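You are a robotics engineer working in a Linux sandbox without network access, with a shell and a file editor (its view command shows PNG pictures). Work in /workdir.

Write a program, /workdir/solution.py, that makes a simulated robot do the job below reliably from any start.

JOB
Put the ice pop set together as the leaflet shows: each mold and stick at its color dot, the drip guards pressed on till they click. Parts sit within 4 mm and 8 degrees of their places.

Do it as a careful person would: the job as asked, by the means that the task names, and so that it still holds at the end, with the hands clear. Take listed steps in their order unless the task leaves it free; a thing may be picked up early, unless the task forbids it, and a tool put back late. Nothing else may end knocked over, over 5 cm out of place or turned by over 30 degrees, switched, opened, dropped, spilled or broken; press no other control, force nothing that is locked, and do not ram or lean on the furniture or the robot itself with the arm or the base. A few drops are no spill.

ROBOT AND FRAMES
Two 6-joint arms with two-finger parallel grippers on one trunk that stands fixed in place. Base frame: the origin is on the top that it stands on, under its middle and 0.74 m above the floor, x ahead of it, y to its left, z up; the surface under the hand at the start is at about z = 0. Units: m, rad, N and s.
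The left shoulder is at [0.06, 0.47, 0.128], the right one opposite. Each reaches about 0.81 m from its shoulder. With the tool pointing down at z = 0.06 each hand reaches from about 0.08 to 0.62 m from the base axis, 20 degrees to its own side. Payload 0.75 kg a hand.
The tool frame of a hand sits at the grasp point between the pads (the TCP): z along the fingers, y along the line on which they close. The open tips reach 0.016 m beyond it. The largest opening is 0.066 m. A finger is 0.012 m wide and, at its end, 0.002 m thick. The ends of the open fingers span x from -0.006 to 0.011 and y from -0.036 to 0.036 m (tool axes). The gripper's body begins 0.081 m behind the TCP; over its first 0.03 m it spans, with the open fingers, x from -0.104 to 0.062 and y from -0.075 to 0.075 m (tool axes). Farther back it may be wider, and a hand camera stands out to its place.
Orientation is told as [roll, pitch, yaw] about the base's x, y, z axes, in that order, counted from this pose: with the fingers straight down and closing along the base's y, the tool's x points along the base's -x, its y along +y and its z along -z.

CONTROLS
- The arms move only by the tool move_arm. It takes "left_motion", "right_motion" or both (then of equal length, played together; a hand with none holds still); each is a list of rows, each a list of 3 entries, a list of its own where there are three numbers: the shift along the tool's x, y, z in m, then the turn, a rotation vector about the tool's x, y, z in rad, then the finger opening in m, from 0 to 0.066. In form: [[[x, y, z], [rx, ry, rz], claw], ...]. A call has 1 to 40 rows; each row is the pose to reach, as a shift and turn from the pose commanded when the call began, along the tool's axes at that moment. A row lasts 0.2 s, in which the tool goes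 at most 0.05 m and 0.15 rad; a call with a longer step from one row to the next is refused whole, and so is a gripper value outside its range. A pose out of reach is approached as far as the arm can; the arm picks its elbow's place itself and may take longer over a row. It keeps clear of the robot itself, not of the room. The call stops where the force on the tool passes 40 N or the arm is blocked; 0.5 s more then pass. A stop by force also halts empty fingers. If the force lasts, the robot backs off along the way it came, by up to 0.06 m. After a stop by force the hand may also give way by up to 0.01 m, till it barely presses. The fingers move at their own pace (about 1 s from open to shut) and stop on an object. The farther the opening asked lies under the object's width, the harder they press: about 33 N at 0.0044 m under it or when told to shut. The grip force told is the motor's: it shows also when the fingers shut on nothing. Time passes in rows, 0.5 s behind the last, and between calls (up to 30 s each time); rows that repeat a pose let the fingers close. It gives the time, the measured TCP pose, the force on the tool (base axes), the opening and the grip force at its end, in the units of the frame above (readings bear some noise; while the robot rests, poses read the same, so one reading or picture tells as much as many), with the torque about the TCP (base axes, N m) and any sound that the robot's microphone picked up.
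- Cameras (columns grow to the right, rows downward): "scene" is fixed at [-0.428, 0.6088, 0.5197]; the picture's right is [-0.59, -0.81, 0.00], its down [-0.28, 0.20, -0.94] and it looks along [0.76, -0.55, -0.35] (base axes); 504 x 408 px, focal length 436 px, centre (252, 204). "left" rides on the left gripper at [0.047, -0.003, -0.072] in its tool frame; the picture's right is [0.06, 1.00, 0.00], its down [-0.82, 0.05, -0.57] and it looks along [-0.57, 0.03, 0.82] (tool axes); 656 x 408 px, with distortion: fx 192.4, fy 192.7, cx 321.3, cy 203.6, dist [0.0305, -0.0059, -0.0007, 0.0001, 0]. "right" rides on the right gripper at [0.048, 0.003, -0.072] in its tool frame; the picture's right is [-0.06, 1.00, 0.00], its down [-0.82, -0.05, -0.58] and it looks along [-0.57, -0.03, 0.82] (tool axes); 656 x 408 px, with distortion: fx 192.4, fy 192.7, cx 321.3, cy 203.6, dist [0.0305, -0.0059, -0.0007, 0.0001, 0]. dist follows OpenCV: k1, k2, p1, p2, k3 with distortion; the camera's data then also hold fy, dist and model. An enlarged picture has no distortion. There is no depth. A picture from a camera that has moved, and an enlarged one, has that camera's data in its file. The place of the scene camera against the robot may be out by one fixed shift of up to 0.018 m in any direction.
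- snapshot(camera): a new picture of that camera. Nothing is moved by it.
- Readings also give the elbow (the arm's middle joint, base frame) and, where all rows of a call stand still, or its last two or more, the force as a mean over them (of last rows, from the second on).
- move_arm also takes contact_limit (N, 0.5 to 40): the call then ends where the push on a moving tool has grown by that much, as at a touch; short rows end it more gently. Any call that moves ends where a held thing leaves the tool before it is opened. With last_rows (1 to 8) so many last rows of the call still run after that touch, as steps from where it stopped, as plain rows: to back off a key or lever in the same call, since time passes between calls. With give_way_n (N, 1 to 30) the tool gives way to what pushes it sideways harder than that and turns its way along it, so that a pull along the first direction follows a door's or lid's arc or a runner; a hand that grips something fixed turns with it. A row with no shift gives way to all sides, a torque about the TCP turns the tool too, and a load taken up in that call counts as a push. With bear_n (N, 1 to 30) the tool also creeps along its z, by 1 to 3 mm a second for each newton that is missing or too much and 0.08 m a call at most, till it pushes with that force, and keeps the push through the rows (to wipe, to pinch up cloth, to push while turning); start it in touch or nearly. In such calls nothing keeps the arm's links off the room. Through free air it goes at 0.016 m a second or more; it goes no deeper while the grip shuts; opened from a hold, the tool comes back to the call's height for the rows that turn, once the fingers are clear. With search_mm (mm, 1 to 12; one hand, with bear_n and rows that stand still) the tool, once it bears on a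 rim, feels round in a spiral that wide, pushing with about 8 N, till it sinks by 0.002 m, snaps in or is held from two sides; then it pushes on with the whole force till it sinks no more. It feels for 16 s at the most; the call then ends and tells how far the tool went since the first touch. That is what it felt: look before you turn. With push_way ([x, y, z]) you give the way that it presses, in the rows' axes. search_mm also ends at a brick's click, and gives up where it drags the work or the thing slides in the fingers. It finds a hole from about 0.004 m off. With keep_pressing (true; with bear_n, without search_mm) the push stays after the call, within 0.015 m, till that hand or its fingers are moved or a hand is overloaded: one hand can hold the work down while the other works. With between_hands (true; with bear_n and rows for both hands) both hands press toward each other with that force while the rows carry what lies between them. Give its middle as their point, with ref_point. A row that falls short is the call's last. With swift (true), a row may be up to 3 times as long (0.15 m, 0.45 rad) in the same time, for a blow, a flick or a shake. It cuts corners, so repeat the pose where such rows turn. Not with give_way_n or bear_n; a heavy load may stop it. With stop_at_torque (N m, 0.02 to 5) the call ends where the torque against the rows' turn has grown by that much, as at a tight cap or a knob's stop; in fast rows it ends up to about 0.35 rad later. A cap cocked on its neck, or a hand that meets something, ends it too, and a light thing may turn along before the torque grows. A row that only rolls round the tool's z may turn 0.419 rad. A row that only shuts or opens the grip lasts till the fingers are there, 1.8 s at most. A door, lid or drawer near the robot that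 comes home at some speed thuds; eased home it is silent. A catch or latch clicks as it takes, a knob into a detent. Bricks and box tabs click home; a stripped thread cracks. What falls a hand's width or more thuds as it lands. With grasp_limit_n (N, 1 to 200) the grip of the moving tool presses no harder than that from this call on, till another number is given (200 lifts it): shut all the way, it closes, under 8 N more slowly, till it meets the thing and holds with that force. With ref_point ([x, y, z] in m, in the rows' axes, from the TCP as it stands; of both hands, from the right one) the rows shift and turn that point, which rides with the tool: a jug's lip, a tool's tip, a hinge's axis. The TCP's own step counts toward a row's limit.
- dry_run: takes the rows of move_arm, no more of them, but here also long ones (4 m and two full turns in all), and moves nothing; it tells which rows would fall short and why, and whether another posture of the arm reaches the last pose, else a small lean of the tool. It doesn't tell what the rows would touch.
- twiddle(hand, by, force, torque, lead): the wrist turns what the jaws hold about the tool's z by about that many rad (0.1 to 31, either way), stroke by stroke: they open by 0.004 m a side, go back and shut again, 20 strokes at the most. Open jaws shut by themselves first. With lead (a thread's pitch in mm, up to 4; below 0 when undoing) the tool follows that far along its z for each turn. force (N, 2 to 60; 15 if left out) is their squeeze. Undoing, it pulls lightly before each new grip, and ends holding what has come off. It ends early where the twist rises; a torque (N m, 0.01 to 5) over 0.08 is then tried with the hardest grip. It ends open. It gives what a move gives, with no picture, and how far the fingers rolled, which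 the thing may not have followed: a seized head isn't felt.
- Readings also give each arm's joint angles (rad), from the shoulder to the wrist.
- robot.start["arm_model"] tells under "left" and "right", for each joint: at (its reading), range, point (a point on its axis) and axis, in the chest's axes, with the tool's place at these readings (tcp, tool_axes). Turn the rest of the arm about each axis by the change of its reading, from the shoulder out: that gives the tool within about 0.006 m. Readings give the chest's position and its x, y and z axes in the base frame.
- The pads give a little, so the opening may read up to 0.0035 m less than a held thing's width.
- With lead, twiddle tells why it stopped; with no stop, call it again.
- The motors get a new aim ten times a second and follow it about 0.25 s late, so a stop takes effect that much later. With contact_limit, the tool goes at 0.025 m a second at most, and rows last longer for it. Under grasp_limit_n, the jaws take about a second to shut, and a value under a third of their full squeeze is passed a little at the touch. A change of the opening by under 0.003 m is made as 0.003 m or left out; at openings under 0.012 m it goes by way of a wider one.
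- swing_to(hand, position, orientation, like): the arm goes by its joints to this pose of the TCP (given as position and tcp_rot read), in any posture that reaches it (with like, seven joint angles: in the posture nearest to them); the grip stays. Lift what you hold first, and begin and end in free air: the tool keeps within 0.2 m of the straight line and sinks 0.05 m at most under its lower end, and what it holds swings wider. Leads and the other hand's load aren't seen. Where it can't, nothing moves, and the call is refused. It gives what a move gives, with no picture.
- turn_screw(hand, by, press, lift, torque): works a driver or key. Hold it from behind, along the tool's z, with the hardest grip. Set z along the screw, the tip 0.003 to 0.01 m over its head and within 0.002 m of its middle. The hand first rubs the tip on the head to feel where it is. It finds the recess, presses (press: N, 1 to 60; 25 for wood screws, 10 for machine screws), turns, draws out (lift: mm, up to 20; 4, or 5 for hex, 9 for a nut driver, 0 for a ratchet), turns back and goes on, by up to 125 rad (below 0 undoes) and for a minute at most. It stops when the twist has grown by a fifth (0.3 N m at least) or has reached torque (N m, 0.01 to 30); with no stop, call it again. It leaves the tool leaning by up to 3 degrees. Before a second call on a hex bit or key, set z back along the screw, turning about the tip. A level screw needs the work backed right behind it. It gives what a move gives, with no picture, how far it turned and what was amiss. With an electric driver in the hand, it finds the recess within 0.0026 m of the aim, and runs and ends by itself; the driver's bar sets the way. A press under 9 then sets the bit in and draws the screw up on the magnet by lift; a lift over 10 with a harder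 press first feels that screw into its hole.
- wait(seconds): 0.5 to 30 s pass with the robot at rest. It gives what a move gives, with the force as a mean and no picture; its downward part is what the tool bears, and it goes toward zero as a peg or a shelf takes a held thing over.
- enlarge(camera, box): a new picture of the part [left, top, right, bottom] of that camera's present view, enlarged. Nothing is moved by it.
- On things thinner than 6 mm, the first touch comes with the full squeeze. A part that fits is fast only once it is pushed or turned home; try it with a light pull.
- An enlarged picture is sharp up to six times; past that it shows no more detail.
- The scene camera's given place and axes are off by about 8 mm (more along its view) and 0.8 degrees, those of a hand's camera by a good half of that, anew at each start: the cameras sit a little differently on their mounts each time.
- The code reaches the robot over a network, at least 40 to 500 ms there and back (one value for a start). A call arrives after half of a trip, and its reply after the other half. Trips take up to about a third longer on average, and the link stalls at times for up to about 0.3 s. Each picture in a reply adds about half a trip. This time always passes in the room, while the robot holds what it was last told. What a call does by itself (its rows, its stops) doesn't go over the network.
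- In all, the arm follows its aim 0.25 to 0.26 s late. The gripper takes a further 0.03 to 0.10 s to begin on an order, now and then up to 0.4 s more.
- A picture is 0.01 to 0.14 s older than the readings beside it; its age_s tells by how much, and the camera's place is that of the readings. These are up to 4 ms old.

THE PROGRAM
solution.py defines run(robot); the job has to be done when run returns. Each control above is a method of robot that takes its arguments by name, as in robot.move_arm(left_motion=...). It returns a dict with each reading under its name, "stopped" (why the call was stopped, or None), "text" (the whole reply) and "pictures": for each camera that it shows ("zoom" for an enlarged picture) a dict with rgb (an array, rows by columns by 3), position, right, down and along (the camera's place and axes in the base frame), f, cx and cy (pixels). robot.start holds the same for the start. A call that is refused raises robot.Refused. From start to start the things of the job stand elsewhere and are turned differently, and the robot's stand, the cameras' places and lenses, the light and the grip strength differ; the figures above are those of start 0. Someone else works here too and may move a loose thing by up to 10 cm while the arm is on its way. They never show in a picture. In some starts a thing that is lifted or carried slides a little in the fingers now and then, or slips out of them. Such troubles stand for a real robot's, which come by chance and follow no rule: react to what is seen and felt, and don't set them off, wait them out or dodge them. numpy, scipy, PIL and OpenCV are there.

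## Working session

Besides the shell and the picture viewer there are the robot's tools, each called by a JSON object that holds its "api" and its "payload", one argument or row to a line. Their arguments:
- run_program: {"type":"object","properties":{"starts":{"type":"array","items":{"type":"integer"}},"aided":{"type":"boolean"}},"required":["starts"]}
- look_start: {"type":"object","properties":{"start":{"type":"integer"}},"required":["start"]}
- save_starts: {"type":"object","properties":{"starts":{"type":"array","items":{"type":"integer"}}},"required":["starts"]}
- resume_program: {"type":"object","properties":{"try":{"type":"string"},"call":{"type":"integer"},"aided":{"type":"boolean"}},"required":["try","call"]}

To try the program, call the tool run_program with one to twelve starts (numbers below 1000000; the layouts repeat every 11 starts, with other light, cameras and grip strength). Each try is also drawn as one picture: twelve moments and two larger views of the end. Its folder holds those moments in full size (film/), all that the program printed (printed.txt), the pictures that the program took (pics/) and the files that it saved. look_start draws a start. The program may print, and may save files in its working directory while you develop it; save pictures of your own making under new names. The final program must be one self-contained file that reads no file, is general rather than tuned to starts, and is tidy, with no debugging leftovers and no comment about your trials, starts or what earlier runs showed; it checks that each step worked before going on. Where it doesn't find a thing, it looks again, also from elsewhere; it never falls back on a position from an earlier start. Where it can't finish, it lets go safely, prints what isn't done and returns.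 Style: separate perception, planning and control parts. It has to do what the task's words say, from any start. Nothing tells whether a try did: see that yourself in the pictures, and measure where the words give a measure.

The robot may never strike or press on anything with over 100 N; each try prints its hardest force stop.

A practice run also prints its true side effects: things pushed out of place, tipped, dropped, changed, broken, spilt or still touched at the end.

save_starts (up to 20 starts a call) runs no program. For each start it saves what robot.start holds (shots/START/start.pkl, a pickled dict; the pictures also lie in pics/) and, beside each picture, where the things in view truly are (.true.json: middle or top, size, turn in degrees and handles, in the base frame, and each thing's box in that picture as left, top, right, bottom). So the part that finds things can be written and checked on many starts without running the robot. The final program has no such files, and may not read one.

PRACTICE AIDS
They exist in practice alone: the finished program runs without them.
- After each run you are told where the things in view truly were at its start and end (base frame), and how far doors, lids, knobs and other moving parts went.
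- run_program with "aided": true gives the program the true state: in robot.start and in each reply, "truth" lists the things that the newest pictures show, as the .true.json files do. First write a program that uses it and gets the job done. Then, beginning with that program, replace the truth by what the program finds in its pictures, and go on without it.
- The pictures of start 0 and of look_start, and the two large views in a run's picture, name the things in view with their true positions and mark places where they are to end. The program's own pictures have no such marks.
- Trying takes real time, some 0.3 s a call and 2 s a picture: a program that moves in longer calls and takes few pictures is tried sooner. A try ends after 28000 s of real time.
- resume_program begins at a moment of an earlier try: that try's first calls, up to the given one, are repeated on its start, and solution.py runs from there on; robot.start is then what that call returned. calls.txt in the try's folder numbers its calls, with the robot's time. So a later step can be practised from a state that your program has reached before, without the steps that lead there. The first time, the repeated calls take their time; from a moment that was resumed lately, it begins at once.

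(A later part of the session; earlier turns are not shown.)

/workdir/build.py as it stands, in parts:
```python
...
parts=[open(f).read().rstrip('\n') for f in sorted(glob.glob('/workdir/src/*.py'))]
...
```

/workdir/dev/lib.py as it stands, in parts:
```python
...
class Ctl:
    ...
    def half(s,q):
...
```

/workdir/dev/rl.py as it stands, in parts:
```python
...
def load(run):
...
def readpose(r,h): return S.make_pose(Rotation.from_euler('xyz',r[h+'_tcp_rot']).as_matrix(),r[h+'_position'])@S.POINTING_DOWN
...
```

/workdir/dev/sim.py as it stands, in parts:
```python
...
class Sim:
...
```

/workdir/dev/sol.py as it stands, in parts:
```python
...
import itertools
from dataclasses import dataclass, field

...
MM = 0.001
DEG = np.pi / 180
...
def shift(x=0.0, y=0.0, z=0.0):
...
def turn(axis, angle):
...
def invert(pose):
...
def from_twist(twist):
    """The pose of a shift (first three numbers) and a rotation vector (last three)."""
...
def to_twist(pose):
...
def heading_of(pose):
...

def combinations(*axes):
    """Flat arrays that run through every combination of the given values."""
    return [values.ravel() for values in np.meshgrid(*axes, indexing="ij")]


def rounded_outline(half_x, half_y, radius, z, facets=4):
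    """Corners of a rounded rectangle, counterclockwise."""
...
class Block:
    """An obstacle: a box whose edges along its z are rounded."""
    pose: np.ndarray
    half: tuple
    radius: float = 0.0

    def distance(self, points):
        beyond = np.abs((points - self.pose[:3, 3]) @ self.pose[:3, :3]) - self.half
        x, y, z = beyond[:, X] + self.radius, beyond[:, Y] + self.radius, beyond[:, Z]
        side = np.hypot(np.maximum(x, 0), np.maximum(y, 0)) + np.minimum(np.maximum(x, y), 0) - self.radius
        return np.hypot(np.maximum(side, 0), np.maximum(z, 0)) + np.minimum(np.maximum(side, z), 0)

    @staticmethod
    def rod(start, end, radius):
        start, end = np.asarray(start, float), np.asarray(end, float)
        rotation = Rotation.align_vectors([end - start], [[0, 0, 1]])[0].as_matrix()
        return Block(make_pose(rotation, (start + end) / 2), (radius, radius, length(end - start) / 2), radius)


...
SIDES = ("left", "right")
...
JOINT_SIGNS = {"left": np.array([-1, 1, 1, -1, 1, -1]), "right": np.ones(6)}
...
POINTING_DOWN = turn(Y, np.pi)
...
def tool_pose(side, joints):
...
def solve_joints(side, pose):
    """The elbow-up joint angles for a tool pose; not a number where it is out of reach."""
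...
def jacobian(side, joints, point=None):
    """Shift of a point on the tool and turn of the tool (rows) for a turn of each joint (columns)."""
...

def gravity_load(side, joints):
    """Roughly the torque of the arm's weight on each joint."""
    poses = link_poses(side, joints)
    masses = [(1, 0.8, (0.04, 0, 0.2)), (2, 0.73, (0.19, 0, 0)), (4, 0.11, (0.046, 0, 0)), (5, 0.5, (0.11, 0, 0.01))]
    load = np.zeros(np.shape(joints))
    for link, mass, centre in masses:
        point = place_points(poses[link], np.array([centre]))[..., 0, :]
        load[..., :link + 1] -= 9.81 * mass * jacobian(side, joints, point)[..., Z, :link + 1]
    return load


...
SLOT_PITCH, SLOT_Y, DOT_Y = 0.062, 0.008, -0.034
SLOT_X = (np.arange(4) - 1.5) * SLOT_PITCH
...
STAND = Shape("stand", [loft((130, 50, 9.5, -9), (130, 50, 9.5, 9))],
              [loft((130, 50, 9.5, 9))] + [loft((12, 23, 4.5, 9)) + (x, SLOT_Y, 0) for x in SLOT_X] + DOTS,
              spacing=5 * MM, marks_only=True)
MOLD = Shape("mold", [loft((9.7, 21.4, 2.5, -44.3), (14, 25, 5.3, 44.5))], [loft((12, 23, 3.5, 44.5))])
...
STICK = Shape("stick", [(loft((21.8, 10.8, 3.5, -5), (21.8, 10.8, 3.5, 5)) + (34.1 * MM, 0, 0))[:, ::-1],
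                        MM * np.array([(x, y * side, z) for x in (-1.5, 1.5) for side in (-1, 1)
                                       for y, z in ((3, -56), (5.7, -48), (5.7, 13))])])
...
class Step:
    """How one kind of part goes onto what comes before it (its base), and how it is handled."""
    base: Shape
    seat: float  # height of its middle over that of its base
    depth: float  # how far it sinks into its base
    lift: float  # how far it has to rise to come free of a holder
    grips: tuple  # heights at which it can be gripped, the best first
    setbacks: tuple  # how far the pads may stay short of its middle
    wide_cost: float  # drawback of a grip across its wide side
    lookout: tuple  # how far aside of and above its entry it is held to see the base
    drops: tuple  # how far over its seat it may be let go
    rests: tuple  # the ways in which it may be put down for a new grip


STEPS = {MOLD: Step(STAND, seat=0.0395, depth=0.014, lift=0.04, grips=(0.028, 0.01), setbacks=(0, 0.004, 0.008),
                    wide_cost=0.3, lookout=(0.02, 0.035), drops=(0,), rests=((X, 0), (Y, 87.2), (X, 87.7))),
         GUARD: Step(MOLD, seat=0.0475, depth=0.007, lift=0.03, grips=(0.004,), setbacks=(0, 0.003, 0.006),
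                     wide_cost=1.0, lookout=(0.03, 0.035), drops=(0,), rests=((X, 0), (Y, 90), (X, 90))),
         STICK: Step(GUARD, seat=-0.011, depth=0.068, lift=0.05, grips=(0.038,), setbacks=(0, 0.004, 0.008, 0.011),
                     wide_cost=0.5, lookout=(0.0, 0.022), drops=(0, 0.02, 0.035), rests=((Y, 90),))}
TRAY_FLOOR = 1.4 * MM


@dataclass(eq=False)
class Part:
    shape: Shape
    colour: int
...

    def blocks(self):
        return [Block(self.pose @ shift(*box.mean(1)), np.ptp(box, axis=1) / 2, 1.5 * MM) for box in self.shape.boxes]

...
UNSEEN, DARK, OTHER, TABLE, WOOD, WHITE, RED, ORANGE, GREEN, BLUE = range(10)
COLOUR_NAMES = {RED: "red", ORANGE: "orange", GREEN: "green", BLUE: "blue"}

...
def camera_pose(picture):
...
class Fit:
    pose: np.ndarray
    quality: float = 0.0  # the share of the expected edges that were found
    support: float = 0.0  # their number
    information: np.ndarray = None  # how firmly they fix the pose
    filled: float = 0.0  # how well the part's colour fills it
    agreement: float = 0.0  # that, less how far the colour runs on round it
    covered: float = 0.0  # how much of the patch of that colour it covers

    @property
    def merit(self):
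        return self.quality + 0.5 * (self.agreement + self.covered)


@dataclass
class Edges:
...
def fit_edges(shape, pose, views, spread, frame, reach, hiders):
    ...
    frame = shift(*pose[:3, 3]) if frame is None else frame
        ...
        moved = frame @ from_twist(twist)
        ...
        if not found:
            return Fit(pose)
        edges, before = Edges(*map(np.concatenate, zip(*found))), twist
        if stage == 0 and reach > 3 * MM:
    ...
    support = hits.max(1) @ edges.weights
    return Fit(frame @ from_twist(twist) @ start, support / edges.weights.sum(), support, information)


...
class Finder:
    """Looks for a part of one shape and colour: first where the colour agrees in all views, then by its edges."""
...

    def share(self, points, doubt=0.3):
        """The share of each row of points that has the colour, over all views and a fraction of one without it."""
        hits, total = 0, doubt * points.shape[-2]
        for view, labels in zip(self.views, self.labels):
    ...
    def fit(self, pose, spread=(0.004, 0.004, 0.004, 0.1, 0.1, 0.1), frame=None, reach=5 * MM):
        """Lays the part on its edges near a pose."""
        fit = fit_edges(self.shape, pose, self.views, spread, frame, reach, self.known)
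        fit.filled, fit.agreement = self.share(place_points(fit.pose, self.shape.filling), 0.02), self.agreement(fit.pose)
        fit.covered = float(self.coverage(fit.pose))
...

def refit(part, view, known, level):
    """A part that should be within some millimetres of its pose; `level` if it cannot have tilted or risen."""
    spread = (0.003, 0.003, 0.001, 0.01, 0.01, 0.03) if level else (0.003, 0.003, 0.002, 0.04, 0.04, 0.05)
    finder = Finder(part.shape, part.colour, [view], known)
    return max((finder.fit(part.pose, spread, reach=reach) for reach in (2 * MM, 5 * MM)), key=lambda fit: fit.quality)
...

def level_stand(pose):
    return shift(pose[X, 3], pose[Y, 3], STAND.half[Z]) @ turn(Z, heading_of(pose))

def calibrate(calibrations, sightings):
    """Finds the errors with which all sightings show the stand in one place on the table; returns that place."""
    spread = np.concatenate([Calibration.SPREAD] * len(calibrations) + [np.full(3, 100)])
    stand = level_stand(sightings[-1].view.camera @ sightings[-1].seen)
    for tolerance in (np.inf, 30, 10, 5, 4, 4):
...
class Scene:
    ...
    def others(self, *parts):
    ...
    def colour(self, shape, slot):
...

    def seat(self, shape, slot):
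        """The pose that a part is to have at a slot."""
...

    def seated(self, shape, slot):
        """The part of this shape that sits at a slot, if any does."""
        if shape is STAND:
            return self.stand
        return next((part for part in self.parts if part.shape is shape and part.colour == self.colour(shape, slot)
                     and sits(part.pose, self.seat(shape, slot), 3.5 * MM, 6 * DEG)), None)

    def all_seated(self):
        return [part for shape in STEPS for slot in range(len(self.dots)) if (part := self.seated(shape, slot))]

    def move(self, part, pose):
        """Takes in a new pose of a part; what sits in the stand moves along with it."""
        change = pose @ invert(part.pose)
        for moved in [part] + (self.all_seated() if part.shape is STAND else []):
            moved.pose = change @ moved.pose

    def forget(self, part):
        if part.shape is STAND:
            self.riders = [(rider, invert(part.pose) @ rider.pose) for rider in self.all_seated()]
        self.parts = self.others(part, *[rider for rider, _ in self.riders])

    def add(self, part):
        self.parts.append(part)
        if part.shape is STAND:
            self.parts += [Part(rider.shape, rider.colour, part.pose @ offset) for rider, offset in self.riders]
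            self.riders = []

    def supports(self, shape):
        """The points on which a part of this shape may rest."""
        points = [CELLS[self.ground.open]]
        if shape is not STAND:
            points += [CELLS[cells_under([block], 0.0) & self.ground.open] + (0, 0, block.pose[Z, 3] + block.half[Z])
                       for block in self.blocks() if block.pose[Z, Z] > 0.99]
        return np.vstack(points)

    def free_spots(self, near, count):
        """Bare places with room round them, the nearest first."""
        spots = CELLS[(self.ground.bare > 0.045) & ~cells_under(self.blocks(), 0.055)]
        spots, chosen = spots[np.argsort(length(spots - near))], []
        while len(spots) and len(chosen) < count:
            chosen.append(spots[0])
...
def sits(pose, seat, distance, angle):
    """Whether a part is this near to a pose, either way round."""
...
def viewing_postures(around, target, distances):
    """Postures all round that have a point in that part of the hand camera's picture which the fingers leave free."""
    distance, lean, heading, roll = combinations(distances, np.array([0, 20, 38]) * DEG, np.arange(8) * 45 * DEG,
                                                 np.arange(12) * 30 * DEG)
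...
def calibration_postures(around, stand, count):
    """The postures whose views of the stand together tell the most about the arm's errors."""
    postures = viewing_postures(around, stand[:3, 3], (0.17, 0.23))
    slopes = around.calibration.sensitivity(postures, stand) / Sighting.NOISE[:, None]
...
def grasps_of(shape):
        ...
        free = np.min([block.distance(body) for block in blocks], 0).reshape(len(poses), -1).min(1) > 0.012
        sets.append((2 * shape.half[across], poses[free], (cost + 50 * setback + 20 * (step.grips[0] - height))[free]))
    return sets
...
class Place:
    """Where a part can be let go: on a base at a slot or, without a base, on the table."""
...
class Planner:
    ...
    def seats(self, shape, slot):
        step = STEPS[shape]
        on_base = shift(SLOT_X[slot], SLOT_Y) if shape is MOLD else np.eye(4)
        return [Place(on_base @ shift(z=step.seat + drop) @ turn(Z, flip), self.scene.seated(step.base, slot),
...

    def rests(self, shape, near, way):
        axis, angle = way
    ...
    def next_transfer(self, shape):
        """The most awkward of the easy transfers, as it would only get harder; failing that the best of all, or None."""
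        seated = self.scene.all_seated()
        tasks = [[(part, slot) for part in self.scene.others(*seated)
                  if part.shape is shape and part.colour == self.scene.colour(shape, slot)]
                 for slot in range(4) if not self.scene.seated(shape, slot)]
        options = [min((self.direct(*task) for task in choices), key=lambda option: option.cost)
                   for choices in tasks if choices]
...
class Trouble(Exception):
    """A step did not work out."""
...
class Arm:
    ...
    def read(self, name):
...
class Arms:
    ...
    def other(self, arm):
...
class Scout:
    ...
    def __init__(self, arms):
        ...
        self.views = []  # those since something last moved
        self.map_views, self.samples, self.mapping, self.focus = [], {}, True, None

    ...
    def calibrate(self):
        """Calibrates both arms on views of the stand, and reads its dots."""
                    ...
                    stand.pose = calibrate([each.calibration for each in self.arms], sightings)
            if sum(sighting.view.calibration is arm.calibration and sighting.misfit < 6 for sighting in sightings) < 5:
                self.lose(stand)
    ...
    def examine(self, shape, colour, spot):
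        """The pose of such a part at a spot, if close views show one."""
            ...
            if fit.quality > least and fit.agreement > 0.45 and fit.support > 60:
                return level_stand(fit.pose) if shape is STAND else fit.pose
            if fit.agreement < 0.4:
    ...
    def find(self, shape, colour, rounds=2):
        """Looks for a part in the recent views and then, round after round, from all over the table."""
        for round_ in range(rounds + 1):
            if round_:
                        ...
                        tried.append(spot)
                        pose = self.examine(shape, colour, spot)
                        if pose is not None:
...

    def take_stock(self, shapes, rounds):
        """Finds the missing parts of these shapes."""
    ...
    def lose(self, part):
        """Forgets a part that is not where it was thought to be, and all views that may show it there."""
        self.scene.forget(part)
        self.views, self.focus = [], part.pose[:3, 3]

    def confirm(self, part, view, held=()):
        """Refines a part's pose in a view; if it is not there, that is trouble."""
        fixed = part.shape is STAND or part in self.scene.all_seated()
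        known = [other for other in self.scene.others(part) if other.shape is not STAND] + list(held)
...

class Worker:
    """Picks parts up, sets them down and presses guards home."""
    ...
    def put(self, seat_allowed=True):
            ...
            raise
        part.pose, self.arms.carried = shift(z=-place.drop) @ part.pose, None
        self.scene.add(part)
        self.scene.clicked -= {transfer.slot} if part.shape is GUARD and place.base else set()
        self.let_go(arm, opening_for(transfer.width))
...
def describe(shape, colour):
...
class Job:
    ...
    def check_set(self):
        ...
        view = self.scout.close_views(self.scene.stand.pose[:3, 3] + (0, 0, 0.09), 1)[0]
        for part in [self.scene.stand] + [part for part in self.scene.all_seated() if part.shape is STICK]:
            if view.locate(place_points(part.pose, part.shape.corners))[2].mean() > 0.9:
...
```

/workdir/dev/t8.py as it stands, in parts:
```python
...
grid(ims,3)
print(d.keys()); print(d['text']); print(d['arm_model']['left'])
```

```bash
cd /workdir/dev/out; sed -n 130,200p a2.txt | cut -c1-130; echo; sed -n 48,62p a4.txt | cut -c1-130;  sed -n 126,140p a4.txt | cut -c1-130; sed -n 164,171p a4.txt | cut -c1-130
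```

```text
 883   press right True force [ 0.     0.    25.977] 
 886 plan red stick slot 0 right w10 grasp-tilt 0 cost 0.6  
 893   refit red stick q0.87 f0.96 a0.73 n34 d -0.0 0.5 -1.3 deg 0.0 -0.1 0.2 
   [sim  900] right grips red stick [ 0.365 -0.38   0.064] w 10 off 0.2 lean 0
 917   in hand q0.94 f0.97 a0.66 n23 d -0.1 -0.0 0.4 deg -0.4 0.0 -0.2 
 917   refit stand q0.89 f0.92 a0.53 n236 d -0.0 0.6 -0.3 deg -0.0 0.0 0.0 
 917   refit drip guard q0.83 f0.97 a0.42 n151 d 0.2 -0.4 -0.9 deg -0.3 -0.1 0.2 
 934   in hand q1.00 f0.84 a0.26 n8 d 0.1 0.4 -0.1 deg 0.4 -0.0 0.0 
   [sim  934] seated red stick [0.4 0.4 0.9] tilt 1.0
 940   refit red stick q0.97 f0.68 a0.12 n26 d -0.3 0.2 -0.7 deg 0.0 -0.2 0.3 
 940 plan green stick slot 2 right w10 grasp-tilt 15 cost 0.5  
 947   refit green stick q0.81 f0.92 a0.70 n45 d 0.1 -0.9 -1.0 deg -0.6 -0.0 -0.1 
   [sim  953] right grips green stick [ 0.362 -0.442  0.064] w 10 off -0.0 lean 16
 966   in hand q0.95 f0.97 a0.68 n37 d 0.1 0.9 0.7 deg 1.0 0.0 -0.5 
 966   refit stand q0.76 f0.94 a0.53 n148 d 0.1 -0.4 -0.1 deg -0.1 -0.1 -0.0 
 966   refit drip guard q0.94 f0.98 a0.47 n205 d 0.0 0.1 -0.7 deg -0.0 0.2 -0.0 
 983   in hand q1.00 f0.88 a0.33 n11 d -0.1 -1.1 -0.3 deg -0.7 0.0 0.0 
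   [sim  983] seated green stick [ 0.  -0.7  0.3] tilt 0.2
 989   refit green stick q0.98 f0.90 a0.38 n31 d 0.1 -0.0 -0.6 deg -0.0 0.0 0.3 
 989 plan blue stick slot 3 right w10 grasp-tilt 15 cost 0.5  
 996   refit blue stick q0.99 f0.98 a0.77 n25 d -0.2 0.0 -1.2 deg -0.0 -0.0 -0.6 
   [sim 1002] right grips blue stick [ 0.367 -0.316  0.064] w 10 off 0.0 lean 15
1020   in hand q1.00 f0.97 a0.66 n9 d -0.1 0.2 0.1 deg -0.3 0.0 -0.0 
1020   refit stand q0.93 f0.92 a0.43 n131 d -0.3 -0.2 1.9 deg 0.2 -1.2 -0.1 
1020   refit drip guard q0.85 f0.96 a0.53 n86 d -2.6 -0.5 -1.5 deg -0.2 0.4 -0.3 
   [sim 1030] HIT right load drip guard -3.1 mm
1036   in hand q1.00 f0.00 a0.00 n5 d 0.0 0.1 0.0 deg 0.1 -0.0 0.0 
   [sim 1036] seated blue stick [0.8 0.7 4.3] tilt 1.8
1043   refit blue stick q0.75 f0.00 a0.00 n19 d -1.7 -0.3 -1.6 deg -0.0 -0.0 -0.2 
Trouble: the blue stick is not where it was.
1064 identify blue stick at 340 14 11: 293 -17 127 tilt 109 q0.45 f0.98 a0.78 n32 views 2 
1071 identify blue stick at 340 14 11: 299 -11 85 tilt 0 q0.95 f0.98 a0.81 c0.95 n95 views 3 
1071 plan blue stick slot 3 right w10 grasp-tilt 0 cost 0.6  
1084   refit blue stick q0.99 f0.00 a0.00 n26 d 0.4 -0.5 -1.6 deg 0.0 0.0 -0.1 
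Trouble: the blue stick is not where it was.
1106 identify blue stick at 340 9 11: 309 16 137 tilt 107 q0.42 f0.95 a0.66 c0.29 n44 views 2 
1113 identify blue stick at 340 9 11: 299 -10 85 tilt 0 q0.94 f0.98 a0.79 c0.94 n92 views 3 (1.9s)
1113 plan blue stick slot 3 right w10 grasp-tilt 0 cost 0.5  
1126   refit blue stick q0.98 f0.00 a0.00 n26 d 0.4 -0.6 -1.6 deg 0.0 0.0 -0.4 
Trouble: the blue stick is not where it was.
1148 identify blue stick at 340 9 11: 308 16 137 tilt 106 q0.43 f0.97 a0.67 c0.33 n45 views 2 
1154 identify blue stick at 340 9 11: 299 -10 85 tilt 0 q0.94 f0.98 a0.79 c0.95 n91 views 3 (1.9s)
1154 plan blue stick slot 3 right w10 grasp-tilt 0 cost 0.6  
1168   refit blue stick q0.99 f0.68 a0.12 n26 d 0.2 0.9 -1.6 deg -0.0 0.2 0.2 
   [sim 1174] right grips blue stick [ 0.298 -0.01   0.085] w 10 off -0.2 lean 0
1189   in hand q0.94 f0.97 a0.66 n23 d -0.0 -0.3 1.1 deg -0.0 -0.1 -0.1 
1189   refit stand q0.85 f0.93 a0.57 n195 d -0.2 0.2 1.0 deg 0.2 -0.4 0.1 
1189   refit drip guard q0.86 f0.98 a0.60 n152 d -0.8 0.3 -1.9 deg 0.7 0.6 0.3 
1206   in hand q1.00 f0.76 a0.17 n8 d 0.1 0.5 -0.2 deg 0.4 0.0 0.0 
   [sim 1206] seated blue stick [1.3 0.7 3.5] tilt 3.0
1212   refit blue stick q0.96 f0.00 a0.00 n25 d -0.3 0.2 -3.1 deg 0.5 -2.5 -0.2 
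Trouble: the blue stick is not where it was.
1212 plan drip guard slot 3 right w36 grasp-tilt 0 cost 1.0  
1217   refit drip guard q0.92 f0.94 a0.59 n176 d 0.6 -0.1 -3.0 deg -0.1 -2.2 -0.1 
   [sim 1223] right grips drip guard [ 0.298 -0.01   0.095] w 36 off -0.4 lean 1
   [sim 1223] HIT right load blue stick -4.4 mm
1237   in hand q0.99 f0.98 a0.64 n147 d -0.3 0.0 -0.3 deg -0.2 0.0 -0.2 
1237   refit stand q0.66 f0.86 a0.38 n79 d -0.5 -0.2 -0.2 deg 0.3 0.7 0.5 
1237   refit blue mold q0.81 f0.97 a0.70 n64 d 2.3 0.1 -1.5 deg 0.3 0.2 -1.4 
1251   in hand q0.81 f0.85 a0.42 n120 d 0.0 0.0 -0.0 deg 0.1 -0.1 0.0 
   [sim 1251] seated drip guard [0.2 0.5 0.9] tilt 1.1
1258   refit drip guard q0.87 f0.96 a0.53 n180 d 0.1 0.1 -0.9 deg -0.7 0.3 0.0 
1258 plan blue mold slot 3 right w28 grasp-tilt 0 cost 2.9 via 330 -120 44 
1262   refit blue mold q0.95 f0.90 a0.37 n7 d -0.4 0.2 0.1 deg 0.2 0.3 0.0 
   [sim 1268] right grips blue mold [ 0.298 -0.01   0.049] w 26 off 0.3 lean 1
   [sim 1268] HIT right hand drip guard -1.7 mm
1279   in hand q1.00 f0.98 a0.72 n73 d 0.1 -1.1 -1.8 deg -0.9 -0.1 -0.1 
1291   in hand q1.00 f0.98 a0.72 n73 d 0.0 0.0 -0.0 deg -0.0 -0.0 -0.0 
   [sim 1292] rested blue mold [ 0.33  -0.12   0.044] low -0.2 tilt 0
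1298   refit blue mold q0.98 f0.98 a0.74 n116 d 0.1 0.1 -0.2 deg 0.0 -0.0 -0.1 
1298 plan blue mold slot 3 right w50 grasp-tilt 0 cost 2.6  

 393   in hand q1.00 f0.98 a0.72 n75 d -0.2 -0.1 0.4 deg -0.1 -0.0 -0.3 
 393   refit stand q0.94 f0.95 a0.67 n369 d 0.3 -0.2 -0.1 deg 0.1 -0.1 0.0 
 408   in hand q1.00 f0.98 a0.69 n66 d 0.0 0.0 0.0 deg 0.0 0.0 0.0 
   [sim  408] seated blue mold [-0.1 -0.1  0.6] tilt 0.2
 414   refit blue mold q0.98 f0.98 a0.73 n114 d -0.0 0.4 -1.1 deg 0.2 -0.0 0.0 
 414 plan orange mold slot 1 left w50 grasp-tilt 42 cost 2.7  
 427   refit orange mold q0.91 f0.98 a0.74 n131 d -0.5 0.1 -0.4 deg -0.0 -0.5 -1.0 
   [sim  433] left grips orange mold [0.238 0.081 0.026] w 48 off 0.5 lean 26
   [sim  433] HIT left load stand -7.9 mm
 448   in hand q0.93 f0.98 a0.71 n113 d 0.4 0.2 0.3 deg -0.2 0.0 -0.2 
 448   refit stand q0.98 f0.89 a0.36 n77 d -0.1 0.1 0.2 deg -0.1 0.0 -0.1 
 463   in hand q0.95 f0.91 a0.66 n90 d -0.2 0.0 -0.0 deg 0.0 0.2 0.0 
   [sim  463] seated orange mold [ 0.6  0.2 -0.1] tilt 0.1
 469   refit orange mold q0.81 f0.92 a0.69 n125 d -0.4 -0.0 -0.2 deg -0.0 0.0 -0.0 
 469 plan green mold slot 2 left w28 grasp-tilt 0 cost 0.1  
 845   refit orange stick q0.98 f0.90 a0.38 n31 d -0.4 0.2 -0.7 deg -0.0 -0.2 -0.5 
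 845 plan blue stick slot 3 right w10 grasp-tilt 15 cost 0.5  
 853   refit blue stick q0.99 f0.98 a0.77 n25 d -0.0 0.0 -1.2 deg -0.1 -0.1 1.1 
   [sim  860] right grips blue stick [ 0.35  -0.318  0.064] w 10 off -0.2 lean 15
 873   in hand q0.97 f0.97 a0.68 n8 d -0.2 0.2 0.2 deg 0.0 0.1 -0.1 
 873   refit stand q0.91 f0.88 a0.51 n227 d -0.1 -0.1 -0.2 deg 0.0 0.0 -0.0 
 873   refit drip guard q0.81 f0.95 a0.20 n85 d 0.0 1.3 0.3 deg 0.3 0.3 0.2 
 889   in hand q1.00 f0.00 a0.00 n4 d -0.0 0.0 0.0 deg 0.0 0.0 -0.0 
   [sim  889] seated blue stick [ 0.2 -0.5  1. ] tilt 0.5
 896   refit blue stick q0.95 f0.00 a0.00 n24 d 0.3 -0.6 -0.8 deg 0.0 0.0 -0.3 
Trouble: the blue stick is not where it was.
 938 identify blue stick at 278 -52 24: 278 -52 24 tilt 0 q0.00 f0.00 a0.00 n0 views 2 
 938 identify blue stick at 292 -73 21: 292 -73 21 tilt 0 q0.00 f0.00 a0.00 n0 views 2 
 938 identify blue stick at 263 -32 42: 252 -0 123 tilt 110 q0.41 f0.98 a0.78 n55 views 2 
 943 identify blue stick at 263 -32 42: 242 6 118 tilt 113 q0.42 f0.97 a0.83 n75 views 3 
1082   refit drip guard q0.87 f0.97 a0.23 n155 d -0.3 0.0 -0.4 deg 0.2 -0.1 -0.1 
1098   in hand q0.99 f0.86 a0.29 n8 d -0.1 0.2 -0.0 deg 0.2 0.1 -0.1 
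   [sim 1099] seated green stick [-0.1  0.4  0.5] tilt 0.5
1105   refit green stick q0.98 f0.68 a0.12 n26 d -0.2 -0.1 -0.6 deg 0.1 -0.1 -0.2 
1109   refit red stick q0.99 f0.95 a0.54 n34 d -0.5 1.4 -0.0 deg 0.2 -0.0 -0.5 
1109   refit orange stick q0.99 f0.00 a0.00 n25 d 1.3 1.1 -0.3 deg 0.2 0.1 -0.0 
Trouble: the orange stick is not where it was.
1132 identify orange stick at 312 -27 24: 312 -27 24 tilt 0 q0.00 f0.00 a0.00 n0 views 2 
```

```bash
cd /workdir; python - <<'E'
def edit(p,*pairs):
    s=open(p).read()
    for a,b in pairs:
        if isinstance(a,tuple): i=s.index(a[0]); j=s.index(a[1],i) if a[1] else len(s); s=s[:i]+b+s[j:]
        else:
            assert s.count(a)>=1,(p,a); s=s.replace(a,b)
    open(p,'w').write(s)
import inspect
open('dev/ed.py','w').write('''def edit(p,*pairs):
    p='/workdir/'+p; s=open(p).read()
    for a,b in pairs:
        if isinstance(a,tuple): i=s.index(a[0]); j=s.index(a[1],i) if a[1] else len(s); s=s[:i]+b+s[j:]
        else:
            assert s.count(a)>=1,(p,a); s=s.replace(a,b)
    open(p,'w').write(s)
''')
edit('src/a_geometry.py',('''def combinations(''','''def levelled(pose, height):
    return shift(pose[X, 3], pose[Y, 3], height) @ turn(Z, heading_of(pose))


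def combinations('''))
edit('src/c_parts.py',('''    pose: np.ndarray

    def blocks''','''    pose: np.ndarray
    slot: int = None  # at which slot it is seated

    def blocks'''))
edit('src/e_calibration.py',(('def level_stand','def calibrate('),''),('level_stand(sightings[-1].view.camera @ sightings[-1].seen)','levelled(sightings[-1].view.camera @ sightings[-1].seen, STAND.half[Z])'))
edit('src/e_scene.py',(('    def seat(self','    def supports('),'''    def seated(self, shape, slot):
        """The part of this shape that sits at a slot, if any does."""
        return next((part for part in self.parts if part.shape is shape and (part.slot == slot or shape is STAND)), None)

    def seat(self, shape, slot):
        """The pose that a part is to have at a slot, or None while its base is not there."""
        base = self.seated(STEPS[shape].base, slot)
        return None if base is None else base.pose @ seat_on_base(shape, slot)

    def open_seats(self, shape):
        """For each slot that is ready for a part of this shape: the pose that it is to have."""
        return {slot: self.seat(shape, slot) for slot in range(len(self.dots))
                if self.seated(STEPS[shape].base, slot) and not self.seated(shape, slot)}

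    def borne_by(self, base):
        """The seated parts that rest on a part, directly or not."""
        above = list(STEPS)[[STAND, *STEPS].index(base.shape):]
        return [part for part in self.parts
                if part.slot is not None and part.shape in above and (part.slot == base.slot or base.shape is STAND)]

    def move(self, part, pose):
        """Takes in a new pose of a part. What is fixed stays level, and what it bears moves along."""
        change = (levelled(pose, part.pose[Z, 3]) if part.fixed else pose) @ invert(part.pose)
        for moved in [part] + self.borne_by(part):
            moved.pose = change @ moved.pose

    def forget(self, part):
        borne = self.borne_by(part)
        if part.shape is STAND:
            self.riders = [replace(rider, pose=invert(part.pose) @ rider.pose) for rider in borne]
        self.parts = self.others(part, *borne)

    def add(self, part):
        """Takes in a part; if it is where it belongs, it counts as seated from now on."""
        part.slot = None
        if part.shape is STAND:
            part.pose = levelled(part.pose, STAND.half[Z])
            self.parts += [replace(rider, pose=part.pose @ rider.pose) for rider in self.riders]
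        else:
            for slot, seat in self.open_seats(part.shape).items():
                if part.colour == self.colour(part.shape, slot) and sits(part.pose, seat, 4 * MM, 6 * DEG):
                    part.slot, part.pose = slot, levelled(part.pose, seat[Z, 3])
        self.parts.append(part)

'''),
('''                       for block in self.blocks() if block.pose[Z, Z] > 0.99]
''','''                       for block in self.blocks() if block.pose[Z, Z] > 0.99]
            points += [seat[:3, 3] + rounded_outline(0.001, 0.001, 0.001, -shape.half[Z]) for seat in self.open_seats(shape).values()]
'''))
edit('src/a_geometry.py',('import dataclass, field','import dataclass, replace'))
edit('src/c_parts.py',('''    def blocks(self):
        return [Block(self.pose @ shift(*box''','''    @property
    def fixed(self):
        return self.shape is STAND or self.slot is not None

    def blocks(self):
        return [Block(self.pose @ shift(*box'''),
('''TRAY_FLOOR = 1.4 * MM
''','''TRAY_FLOOR = 1.4 * MM


def seat_on_base(shape, slot):
    return shift(*((SLOT_X[slot], SLOT_Y) if shape is MOLD else (0, 0)), STEPS[shape].seat)
'''))
edit('src/f_planning.py',(('        step = STEPS[shape]\n        on_base','    def rests('),'''        step, base = STEPS[shape], self.scene.seated(STEPS[shape].base, slot)
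        return [Place(seat_on_base(shape, slot) @ shift(z=drop) @ turn(Z, flip), base, step.depth - drop, drop)
                for drop in step.drops for flip in (0, np.pi) if base]

'''),
(('        seated = self.scene.all_seated()\n        tasks','        options = [min('),'''        tasks = [[(part, slot) for part in self.scene.parts
                  if part.shape is shape and part.colour == self.scene.colour(shape, slot) and not part.fixed]
                 for slot in self.scene.open_seats(shape)]
'''),
('np.array([0, 20, 38]) * DEG','np.array([0, 20, 38, 52]) * DEG'),
('(0.17, 0.23))','(0.17, 0.23, 0.29))'),
('''        sets.append((2 * shape.half[across], poses[free], (cost + 50 * setback + 20 * (step.grips[0] - height))[free]))''',
'''        out_of_sight = np.maximum(poses[:, Z, X], 0)
        costs = cost + 50 * setback + 20 * (step.grips[0] - height) + step.sight_cost * out_of_sight
        sets.append((2 * shape.half[across], poses[free], costs[free]))'''))
edit('src/c_parts.py',('''    lookout: tuple''','''    sight_cost: float  # drawback of a grip in which it points away from the camera
    lookout: tuple'''),('wide_cost=0.3,','wide_cost=0.3, sight_cost=0.3,'),('wide_cost=1.0,','wide_cost=1.0, sight_cost=0.3,'),('wide_cost=0.5,','wide_cost=0.5, sight_cost=2.0,'))
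edit('src/d_perception.py',
('''    quality: float = 0.0  # the share of the expected edges that were found''','''    quality: float = 0.0  # the share of the expected edges that were found; middling where few are expected'''),
('''            return Fit(pose)
''','''            return Fit(pose, UNDECIDED)
'''),
('support / edges.weights.sum(), support','(support + 6 * UNDECIDED) / (edges.weights.sum() + 6), support'),
('''COLOUR_NAMES =''','''UNDECIDED = 0.58
COLOUR_NAMES ='''),
('''    def share(self, points, doubt=0.3):
        """The share of each row of points that has the colour, over all views and a fraction of one without it."""
        hits, total = 0, doubt * points.shape[-2]''','''    def share(self, points, doubt=0.3, hope=0.0):
        """The share of each row of points that has the colour, over all views and a fraction of one that is assumed."""
        hits, total = hope * points.shape[-2], (hope + doubt) * points.shape[-2]'''),
('self.shape.filling), 0.02)','self.shape.filling), 0.01, 0.03)'),
(('def refit(','    finder = Finder(part.shape'),'''def refit(part, view, known):
    """A part that should be within some millimetres of its pose."""
    spread = (0.003, 0.003, 0.0005, 0.004, 0.004, 0.03) if part.fixed else (0.003, 0.003, 0.002, 0.04, 0.04, 0.05)
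'''))
edit('src/j_job.py',
('return level_stand(fit.pose) if shape is STAND else fit.pose','return fit.pose'),
('''sighting.misfit < 6 for sighting in sightings) < 5''','''sighting.misfit < 6 for sighting in sightings) < 4'''),
(('        fixed = part.shape is STAND or','class Worker'),'''        fit = refit(part, view, [other for other in self.scene.others(part) if other.shape is not STAND] + list(held))
        if fit.quality < 0.55 or fit.filled < 0.4:
            self.lose(part)
            raise Trouble(f"the {describe(part.shape, part.colour)} is not where it was")
        self.scene.move(part, fit.pose)


'''),
('[part for part in self.scene.all_seated() if part.shape is STICK]','[part for part in self.scene.parts if part.shape is STICK]'),
('''        """Looks for a part in the recent views and then, round after round, from all over the table."""
''','''        """Looks for a part where it was lost, in the recent views and then, round after round, all over the table."""
        if (shape, colour) in self.lost and self.take_in(shape, colour, self.lost.pop((shape, colour))):
            return True
'''),
(('                        pose = self.examine(','    def take_stock'),'''                        if self.take_in(shape, colour, spot):
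                            return True
        return False

    def take_in(self, shape, colour, spot):
        pose = self.examine(shape, colour, spot)
        if pose is not None:
            self.scene.add(Part(shape, colour, pose))
            self.scene.first_seen.append(Part(shape, colour, pose))
        return pose is not None

'''),
('''        self.views, self.focus = [], part.pose[:3, 3]
''','''        self.views, self.focus = [], part.pose[:3, 3]
        self.lost[part.shape, part.colour] = self.focus
'''),
('self.mapping, self.focus = [], {}, True, None','self.mapping, self.focus, self.lost = [], {}, True, None, {}'),
('''        part.pose, self.arms.carried = shift(z=-place.drop) @ part.pose, None
        self.scene.add(part)
''','''        part.pose, self.arms.carried = shift(z=-place.drop) @ part.pose, None
        self.scene.add(part)
'''))
E
python build.py; cd dev; cat > t34.py <<'E'
import sim,sol as S,numpy as np,pickle,sys
from sol import *
for n in range(11):
    s=sim.Sim(n); print(n,s.q['left'],s.q['right'],s.r['left_joint angles'])
E
python t34.py
```

```text
1963 lines
0 [ 0.002 -0.047  1.398  0.     1.801  0.002] [ 0.297 -0.425  1.744  0.002  1.829  0.295] [-0.002, -0.045, 0.0, 1.396, 0.0, 1.803, -0.003]
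1 [-1.12   0.85   0.253  0.     2.06  -1.119] [ 0.285 -0.15   1.426 -0.002  1.874  0.283] [1.121, 0.878, 0.0, 0.197, 0.0, 2.087, 1.119]
2 [-0.002 -0.07   1.733  0.002  1.489 -0.002] [ 0.084 -0.187  1.511  0.001  1.826  0.084] [0.002, -0.068, 0.0, 1.73, -0.002, 1.491, 0.002]
3 [-0.979  0.789  0.354  0.001  2.012 -0.976] [ 0.644 -0.12   1.397 -0.     1.876  0.644] [0.979, 0.791, 0.0, 0.353, 0.0, 2.012, 0.977]
4 [ 0.003 -0.07   1.731  0.     1.49   0.003] [ 0.498 -0.319  1.487 -0.001  1.978  0.499] [-0.002, -0.068, 0.0, 1.73, 0.0, 1.491, -0.003]
5 [-0.002 -0.069  1.731  0.002  1.492 -0.004] [ 0.625 -0.245  1.493 -0.002  1.899  0.624] [0.002, -0.068, 0.0, 1.73, -0.002, 1.491, 0.003]
6 [-0.248 -0.391  2.038  0.003  1.5   -0.248] [ 0.001 -0.069  1.729 -0.002  1.492  0.002] [0.246, -0.389, 0.0, 2.037, -0.002, 1.501, 0.246]
7 [-1.114  0.754  0.42  -0.001  1.982 -1.114] [ 0.247 -0.091  1.394  0.002  1.85   0.244] [1.114, 0.754, 0.0, 0.422, 0.002, 1.979, 1.114]
8 [-1.116  0.768  0.394 -0.001  1.994 -1.114] [ 0.312 -0.248  1.437 -0.     1.962  0.311] [1.115, 0.771, 0.0, 0.391, 0.0, 1.995, 1.114]
9 [ 0.002 -0.07   1.73   0.     1.49   0.004] [ 0.353 -0.302  1.484 -0.     1.967  0.353] [-0.002, -0.068, 0.0, 1.728, 0.0, 1.491, -0.003]
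10 [ 0.003 -0.049  1.414 -0.002  1.788  0.003] [ 0.456 -0.433  1.76  -0.001  1.819  0.456] [-0.002, -0.047, 0.0, 1.414, 0.002, 1.787, -0.003]
```

```bash
cd /workdir/dev; python - <<'E'
from ed import edit
import pickle
st=pickle.load(open('/workdir/shots/1/start.pkl','rb')); print([j['range'] for j in st['arm_model']['left']['joints']] if 'joints' in st['arm_model']['left'] else st['arm_model']['left'])
edit('src/b_robot.py',('def gravity_load','''def refine_joints(side, joints, pose, turn_weight):
    """Joint angles near the given ones that agree better with a tool pose; this holds up in a stretched arm, too."""
    weights, tool = np.array([1, 1, 1] + [turn_weight] * 3), tool_pose(side, joints)
    motion = jacobian(side, joints) * weights[:, None]
    miss = np.r_[pose[:3, 3] - tool[:3, 3], to_twist(pose @ invert(tool))[3:]] * weights
    return joints + np.linalg.solve(motion.T @ motion + 0.001 * np.eye(6), motion.T @ miss)


def gravity_load'''))
E
cat > t35.py <<'E'
from rl import *
from sol import *
import sys
for run in ['016_start0','015_start23']:
    L=load(run); st=L[0][2]; mount={h:invert(readpose(st,h))@camera_pose(st['pictures'][h]) for h in SIDES}; last=st; out=[]
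    for n,k,r in L:
        if not isinstance(r,dict): continue
        if 'left_position' in r: last=r
        if n=='enlarge' and k['camera']!='scene':
            h=k['camera']; p=r['pictures']['zoom']; T=camera_pose(p)@invert(mount[h]); q=np.array(last[h+'_joint angles'])[[0,1,3,4,5,6]]*JOINT_SIGNS[h]
            out.append(np.r_[to_twist(invert(readpose(last,h))@T),solve_joints(h,T)-q]*1000)
    out=np.array(out); print(np.sqrt((out**2).mean(0)).round(2),np.abs(out).max(0).round(1)); print(p['position'],p['right'],last[h+'_position'],last[h+'_tcp_rot'])
E
python t35.py
```

```text
{'at': [1.11963, 0.87842, 0.0, 0.19722, 0.0007, 2.08776, 1.11823], 'range': [[-3.05433, 3.05433], [-1.81514, 1.22173], [0.0, 0.0], [0.03491, 3.10669], [-3.05433, 3.05433], [-1.8326, 2.19911], [-3.05433, 3.05433]], 'point': [[0.06, 0.47, -0.048], [0.06, 0.47, 0.0], [0.06, 0.47, 0.0], [0.1773, 0.228, 0.1457], [0.254, 0.0696, 0.2407], [0.2923, -0.0096, 0.2882], [0.2913, -0.0076, 0.1835]], 'axis': [[0.0, 0.0, -1.0], [0.9, 0.436, 0.0], [0.0, 0.0, 0.0], [0.9, 0.436, 0.0], [-0.3836, 0.7919, -0.4752], [0.9001, 0.4357, -0.0005], [0.01, -0.0194, 0.9998]], 'slides': [False, False, False, False, False, False, False], 'tcp': [0.2904, -0.0057, 0.0885], 'tool_axes': [[-1.0, 0.0009, 0.0092], [0.0011, 0.9998, 0.0194], [-0.0092, 0.0194, -0.9998]]}
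[0.89 0.95 0.58 1.41 2.11 1.1  3.1  4.19 5.35 3.25 3.52 3.47] [ 2.   2.   1.2  3.1  4.5  2.3  6.2  8.6 17.7  8.6  8.2  9.4]
[ 0.195 -0.61   0.044] [-0.823  0.235  0.518] [0.1969, -0.3266, 0.3308] [0.047, 0.03, -0.01]
[1.13 1.04 0.43 1.69 2.31 1.22 3.65 6.47 9.77 3.95 4.24 5.9 ] [ 2.1  2.2  0.7  3.1  4.5  3.2  8.8 17.3 29.1  7.9 12.8 13.7]
[ 0.025 -0.04   0.236] [0.434 0.838 0.331] [0.3002, -0.5007, 0.3207] [-0.005, -0.002, -0.009]
```

```bash
cd /workdir/dev; cat > t35.py <<'E'
from rl import *
from sol import *
import sys
for run in ['016_start0','015_start23']:
    L=load(run); st=L[0][2]; mount={h:invert(readpose(st,h))@camera_pose(st['pictures'][h]) for h in SIDES}; last=st; out={h:[] for h in SIDES}
    print({h:to_twist(mount[h]).round(4).tolist() for h in SIDES})
    for i,(n,k,r) in enumerate(L):
        if not isinstance(r,dict): continue
        if 'left_position' in r: last=r
        if n=='enlarge' and k['camera']!='scene':
            h=k['camera']; p=r['pictures']['zoom']; T=camera_pose(p)@invert(mount[h]); q=np.array(last[h+'_joint angles'])[[0,1,3,4,5,6]]*JOINT_SIGNS[h]
            out[h].append(np.r_[to_twist(invert(readpose(last,h))@T),to_twist(invert(tool_pose(h,q))@readpose(last,h))]*1000)
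    for h in SIDES: o=np.array(out[h]); print(h,o.mean(0).round(1),o.std(0).round(1))
    print(list(p['position']),list(p['right']),last[h+'_position'],last[h+'_tcp_rot'],[x[0] for x in L[-8:]])
print(np.array(out['right'])[:8].round(1))
E
python t35.py
```

```text
{'left': [0.0469, -0.0019, -0.0717, -0.4868, -0.4606, 1.4602], 'right': [0.0481, 0.0023, -0.0718, -0.4675, -0.4978, 1.575]}
left [ 0.3 -0.6 -0.2 -0.9 -2.3 -0.7 -0.   0.  -0.4  0.1 -0.9 -0.8] [0.6 0.7 0.7 1.1 1.3 0.9 0.4 0.4 0.3 1.2 0.8 1.2]
right [-0.8  0.6 -0.1 -0.2 -1.  -0.2 -0.1 -0.  -0.2 -0.2 -0.7  1. ] [0.7 0.7 0.4 1.4 1.1 1.  0.3 0.4 0.3 1.4 0.9 0.9]
[np.float64(0.1946), np.float64(-0.6095), np.float64(0.0439)] [np.float64(-0.8226), np.float64(0.2351), np.float64(0.5177)] [0.1969, -0.3266, 0.3308] [0.047, 0.03, -0.01] ['move_arm', 'enlarge', 'move_arm', 'move_arm', 'move_arm', 'move_arm', 'enlarge', 'move_arm']
{'left': [0.0484, -0.002, -0.0718, -0.4884, -0.4618, 1.4601], 'right': [0.0466, 0.0025, -0.0718, -0.4666, -0.4976, 1.5761]}
left [-1.  -0.7 -0.2 -1.3 -0.4 -0.7 -0.  -0.1 -0.4  0.2 -0.3 -0.9] [0.9 0.8 0.4 0.9 1.9 0.7 0.4 0.3 0.3 0.7 1.2 0.6]
right [ 0.8  0.5 -0.  -0.9 -2.1 -1.  -0.2 -0.1 -0.3  0.9 -0.9  0.8] [0.4 0.8 0.4 1.6 1.5 1.  0.4 0.4 0.3 0.8 1.  0.9]
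[np.float64(0.0249), np.float64(-0.0395), np.float64(0.2365)] [np.float64(0.4339), np.float64(0.8378), np.float64(0.3313)] [0.3002, -0.5007, 0.3207] [-0.005, -0.002, -0.009] ['enlarge', 'move_arm', 'snapshot', 'enlarge', 'move_arm', 'snapshot', 'enlarge', 'move_arm']
[[ 0.4 -0.2  0.4 -1.9 -0.7 -1.9 -0.1 -0.9 -0.7  1.  -0.2  2.1]
 [ 0.5 -0.1 -0.6 -2.1 -1.8 -0.   0.1  0.3  0.2  1.5  0.4 -0. ]
 [ 1.  -0.8 -0.3 -2.3 -0.7 -0.9  0.4  0.3 -0.2  1.6 -1.2  2.1]
 [ 0.9  1.6 -0.  -0.4 -4.1 -0.5 -0.5  0.2 -0.2 -0.3  0.3 -0.4]
 [ 1.6  0.9  0.5 -3.1 -2.3 -0.3  0.4  0.3 -0.6  1.6 -1.3  0.5]
 [ 0.8  0.8  0.2  2.4 -4.5 -3.2 -0.3  0.3 -0.8  0.  -1.3  0.6]
 [ 0.6  1.5 -0.2  0.3 -3.4 -0.7 -0.6 -0.8 -0.4  0.5 -1.   1. ]
 [ 0.9  1.2 -0.7 -0.5 -1.9  0.1 -0.2 -0.2 -0.   0.  -0.9 -0.2]]
```

```bash
cd /workdir/dev; cat > t35.py <<'E'
from rl import *
from sol import *
import sys
L=load('015_start23'); st=L[0][2]
mount={'left':from_twist([.0473,-.0026,-.072,-.4876,-.4612,1.4601]),'right':from_twist([.0473,.0028,-.072,-.467,-.4977,1.5755])}
for i,(n,k,r) in list(enumerate(L))[8:30]:
    if not isinstance(r,dict): continue
    s=''
    if 'left_position' in r: s+=' read '+str(r['left_position'])+str(r['left_tcp_rot'])+' t %s'%r.get('clock')
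    for c,p in r.get('pictures',{}).items():
        if k.get('camera')=='left': T=camera_pose(p)@invert(mount['left']); s+=' pic '+str(T[:3,3].round(4).tolist())+str(Rotation.from_matrix((T@POINTING_DOWN)[:3,:3]).as_euler('xyz').round(4).tolist())
    print(i,n,s)
print(L[9][2]['text'][:1500])
E
python t35.py; grep -l wait /workdir/runs/*/calls.txt
```

```text
8 snapshot  pic [0.3989, 0.3015, 0.2997][0.0021, -0.0038, 1.5693]
9 move_arm  read [0.3812, 0.1605, 0.2986][0.002, 0.0, 1.571] t 18.9
10 snapshot  pic [0.3802, 0.1613, 0.2984][0.0038, -0.0009, 1.5706]
11 move_arm  read [0.2995, 0.1016, 0.3015][0.0, 0.0, 0.0] t 23.6
12 snapshot  pic [0.2985, 0.1022, 0.3013][0.0, -0.0016, 0.0003]
13 move_arm  read [0.2715, 0.0979, 0.296][-0.002, 0.002, -1.566] t 28.5
14 snapshot  pic [0.2705, 0.0987, 0.2958][-0.0014, -0.001, -1.5665]
15 move_arm  read [0.1504, 0.1308, 0.3018][0.0, -0.003, -1.575] t 31.6
16 snapshot  pic [0.1489, 0.1319, 0.3015][0.0003, -0.0042, -1.5751]
17 move_arm  read [0.1602, 0.2396, 0.2999][-0.002, 0.0, 0.002] t 36.3
18 snapshot  pic [0.1591, 0.2398, 0.2996][-0.0019, -0.0013, 0.0016]
19 move_arm  read [0.1202, 0.2413, 0.3005][0.002, 0.0, 3.14] t 43.7
20 snapshot  pic [0.1191, 0.2421, 0.3001][0.0041, -0.0028, 3.1394]
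21 move_arm  read [-0.0605, 0.2293, 0.2982][0.0, 0.002, 3.14] t 47.0
22 snapshot  pic [-0.0616, 0.2304, 0.2982][0.0013, -0.0005, 3.1401]
23 move_arm  read [-0.079, 0.2507, 0.3009][0.002, -0.002, -1.573] t 51.8
24 snapshot  pic [-0.0802, 0.2516, 0.3009][0.0017, -0.0051, -1.5729]
25 move_arm  read [0.114, 0.0237, 0.2032][0.494, -0.45, -1.688] t 56.0
26 snapshot  pic [0.113, 0.0244, 0.2029][0.4947, -0.4535, -1.6887]
27 enlarge  pic [0.113, 0.0245, 0.2028][0.4946, -0.4534, -1.6887]
28 move_arm  read [0.2458, 0.1055, 0.18][-0.59, 0.306, 0.428] t 62.2
29 snapshot  pic [0.2445, 0.1059, 0.1797][-0.5878, 0.3066, 0.4291]
clock: 18.9
left_position: [0.3812, 0.1605, 0.2986]
left_tcp_rot: [0.002, 0.0, 1.571]
left_wrist_force: [9.0, -8.8, 9.5]
left_torque: [0.19, 0.13, 0.03]
left_opening: 0.066
left_grasp_force: 0.1
left_joint angles: [0.766, 0.391, 0.0, 0.785, 0.002, 1.967, 2.337]
left_elbow: [0.1822, 0.353, 0.3829]
right_position: [0.3019, -0.5001, 0.3185]
right_tcp_rot: [0.0, 0.009, 0.004]
right_wrist_force: [0.5, 0.7, -0.5]
right_torque: [0.03, 0.0, 0.0]
right_opening: 0.066
right_grasp_force: 0.0
right_joint angles: [-0.124, -0.332, 0.0, 1.607, -0.002, 1.874, -0.129]
right_elbow: [0.0189, -0.465, 0.431]
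left joints allow a turn about the tool's z of: [5.236, -0.698]
chest position: [-0.0002, 0.0001, 0.1281]
chest axes: [[1.0, 0.0, 0.0], [0.0, 1.0, 0.0], [0.0, 0.0, 1.0]]
/workdir/runs/004_start0/calls.txt
/workdir/runs/007_start0/calls.txt
```

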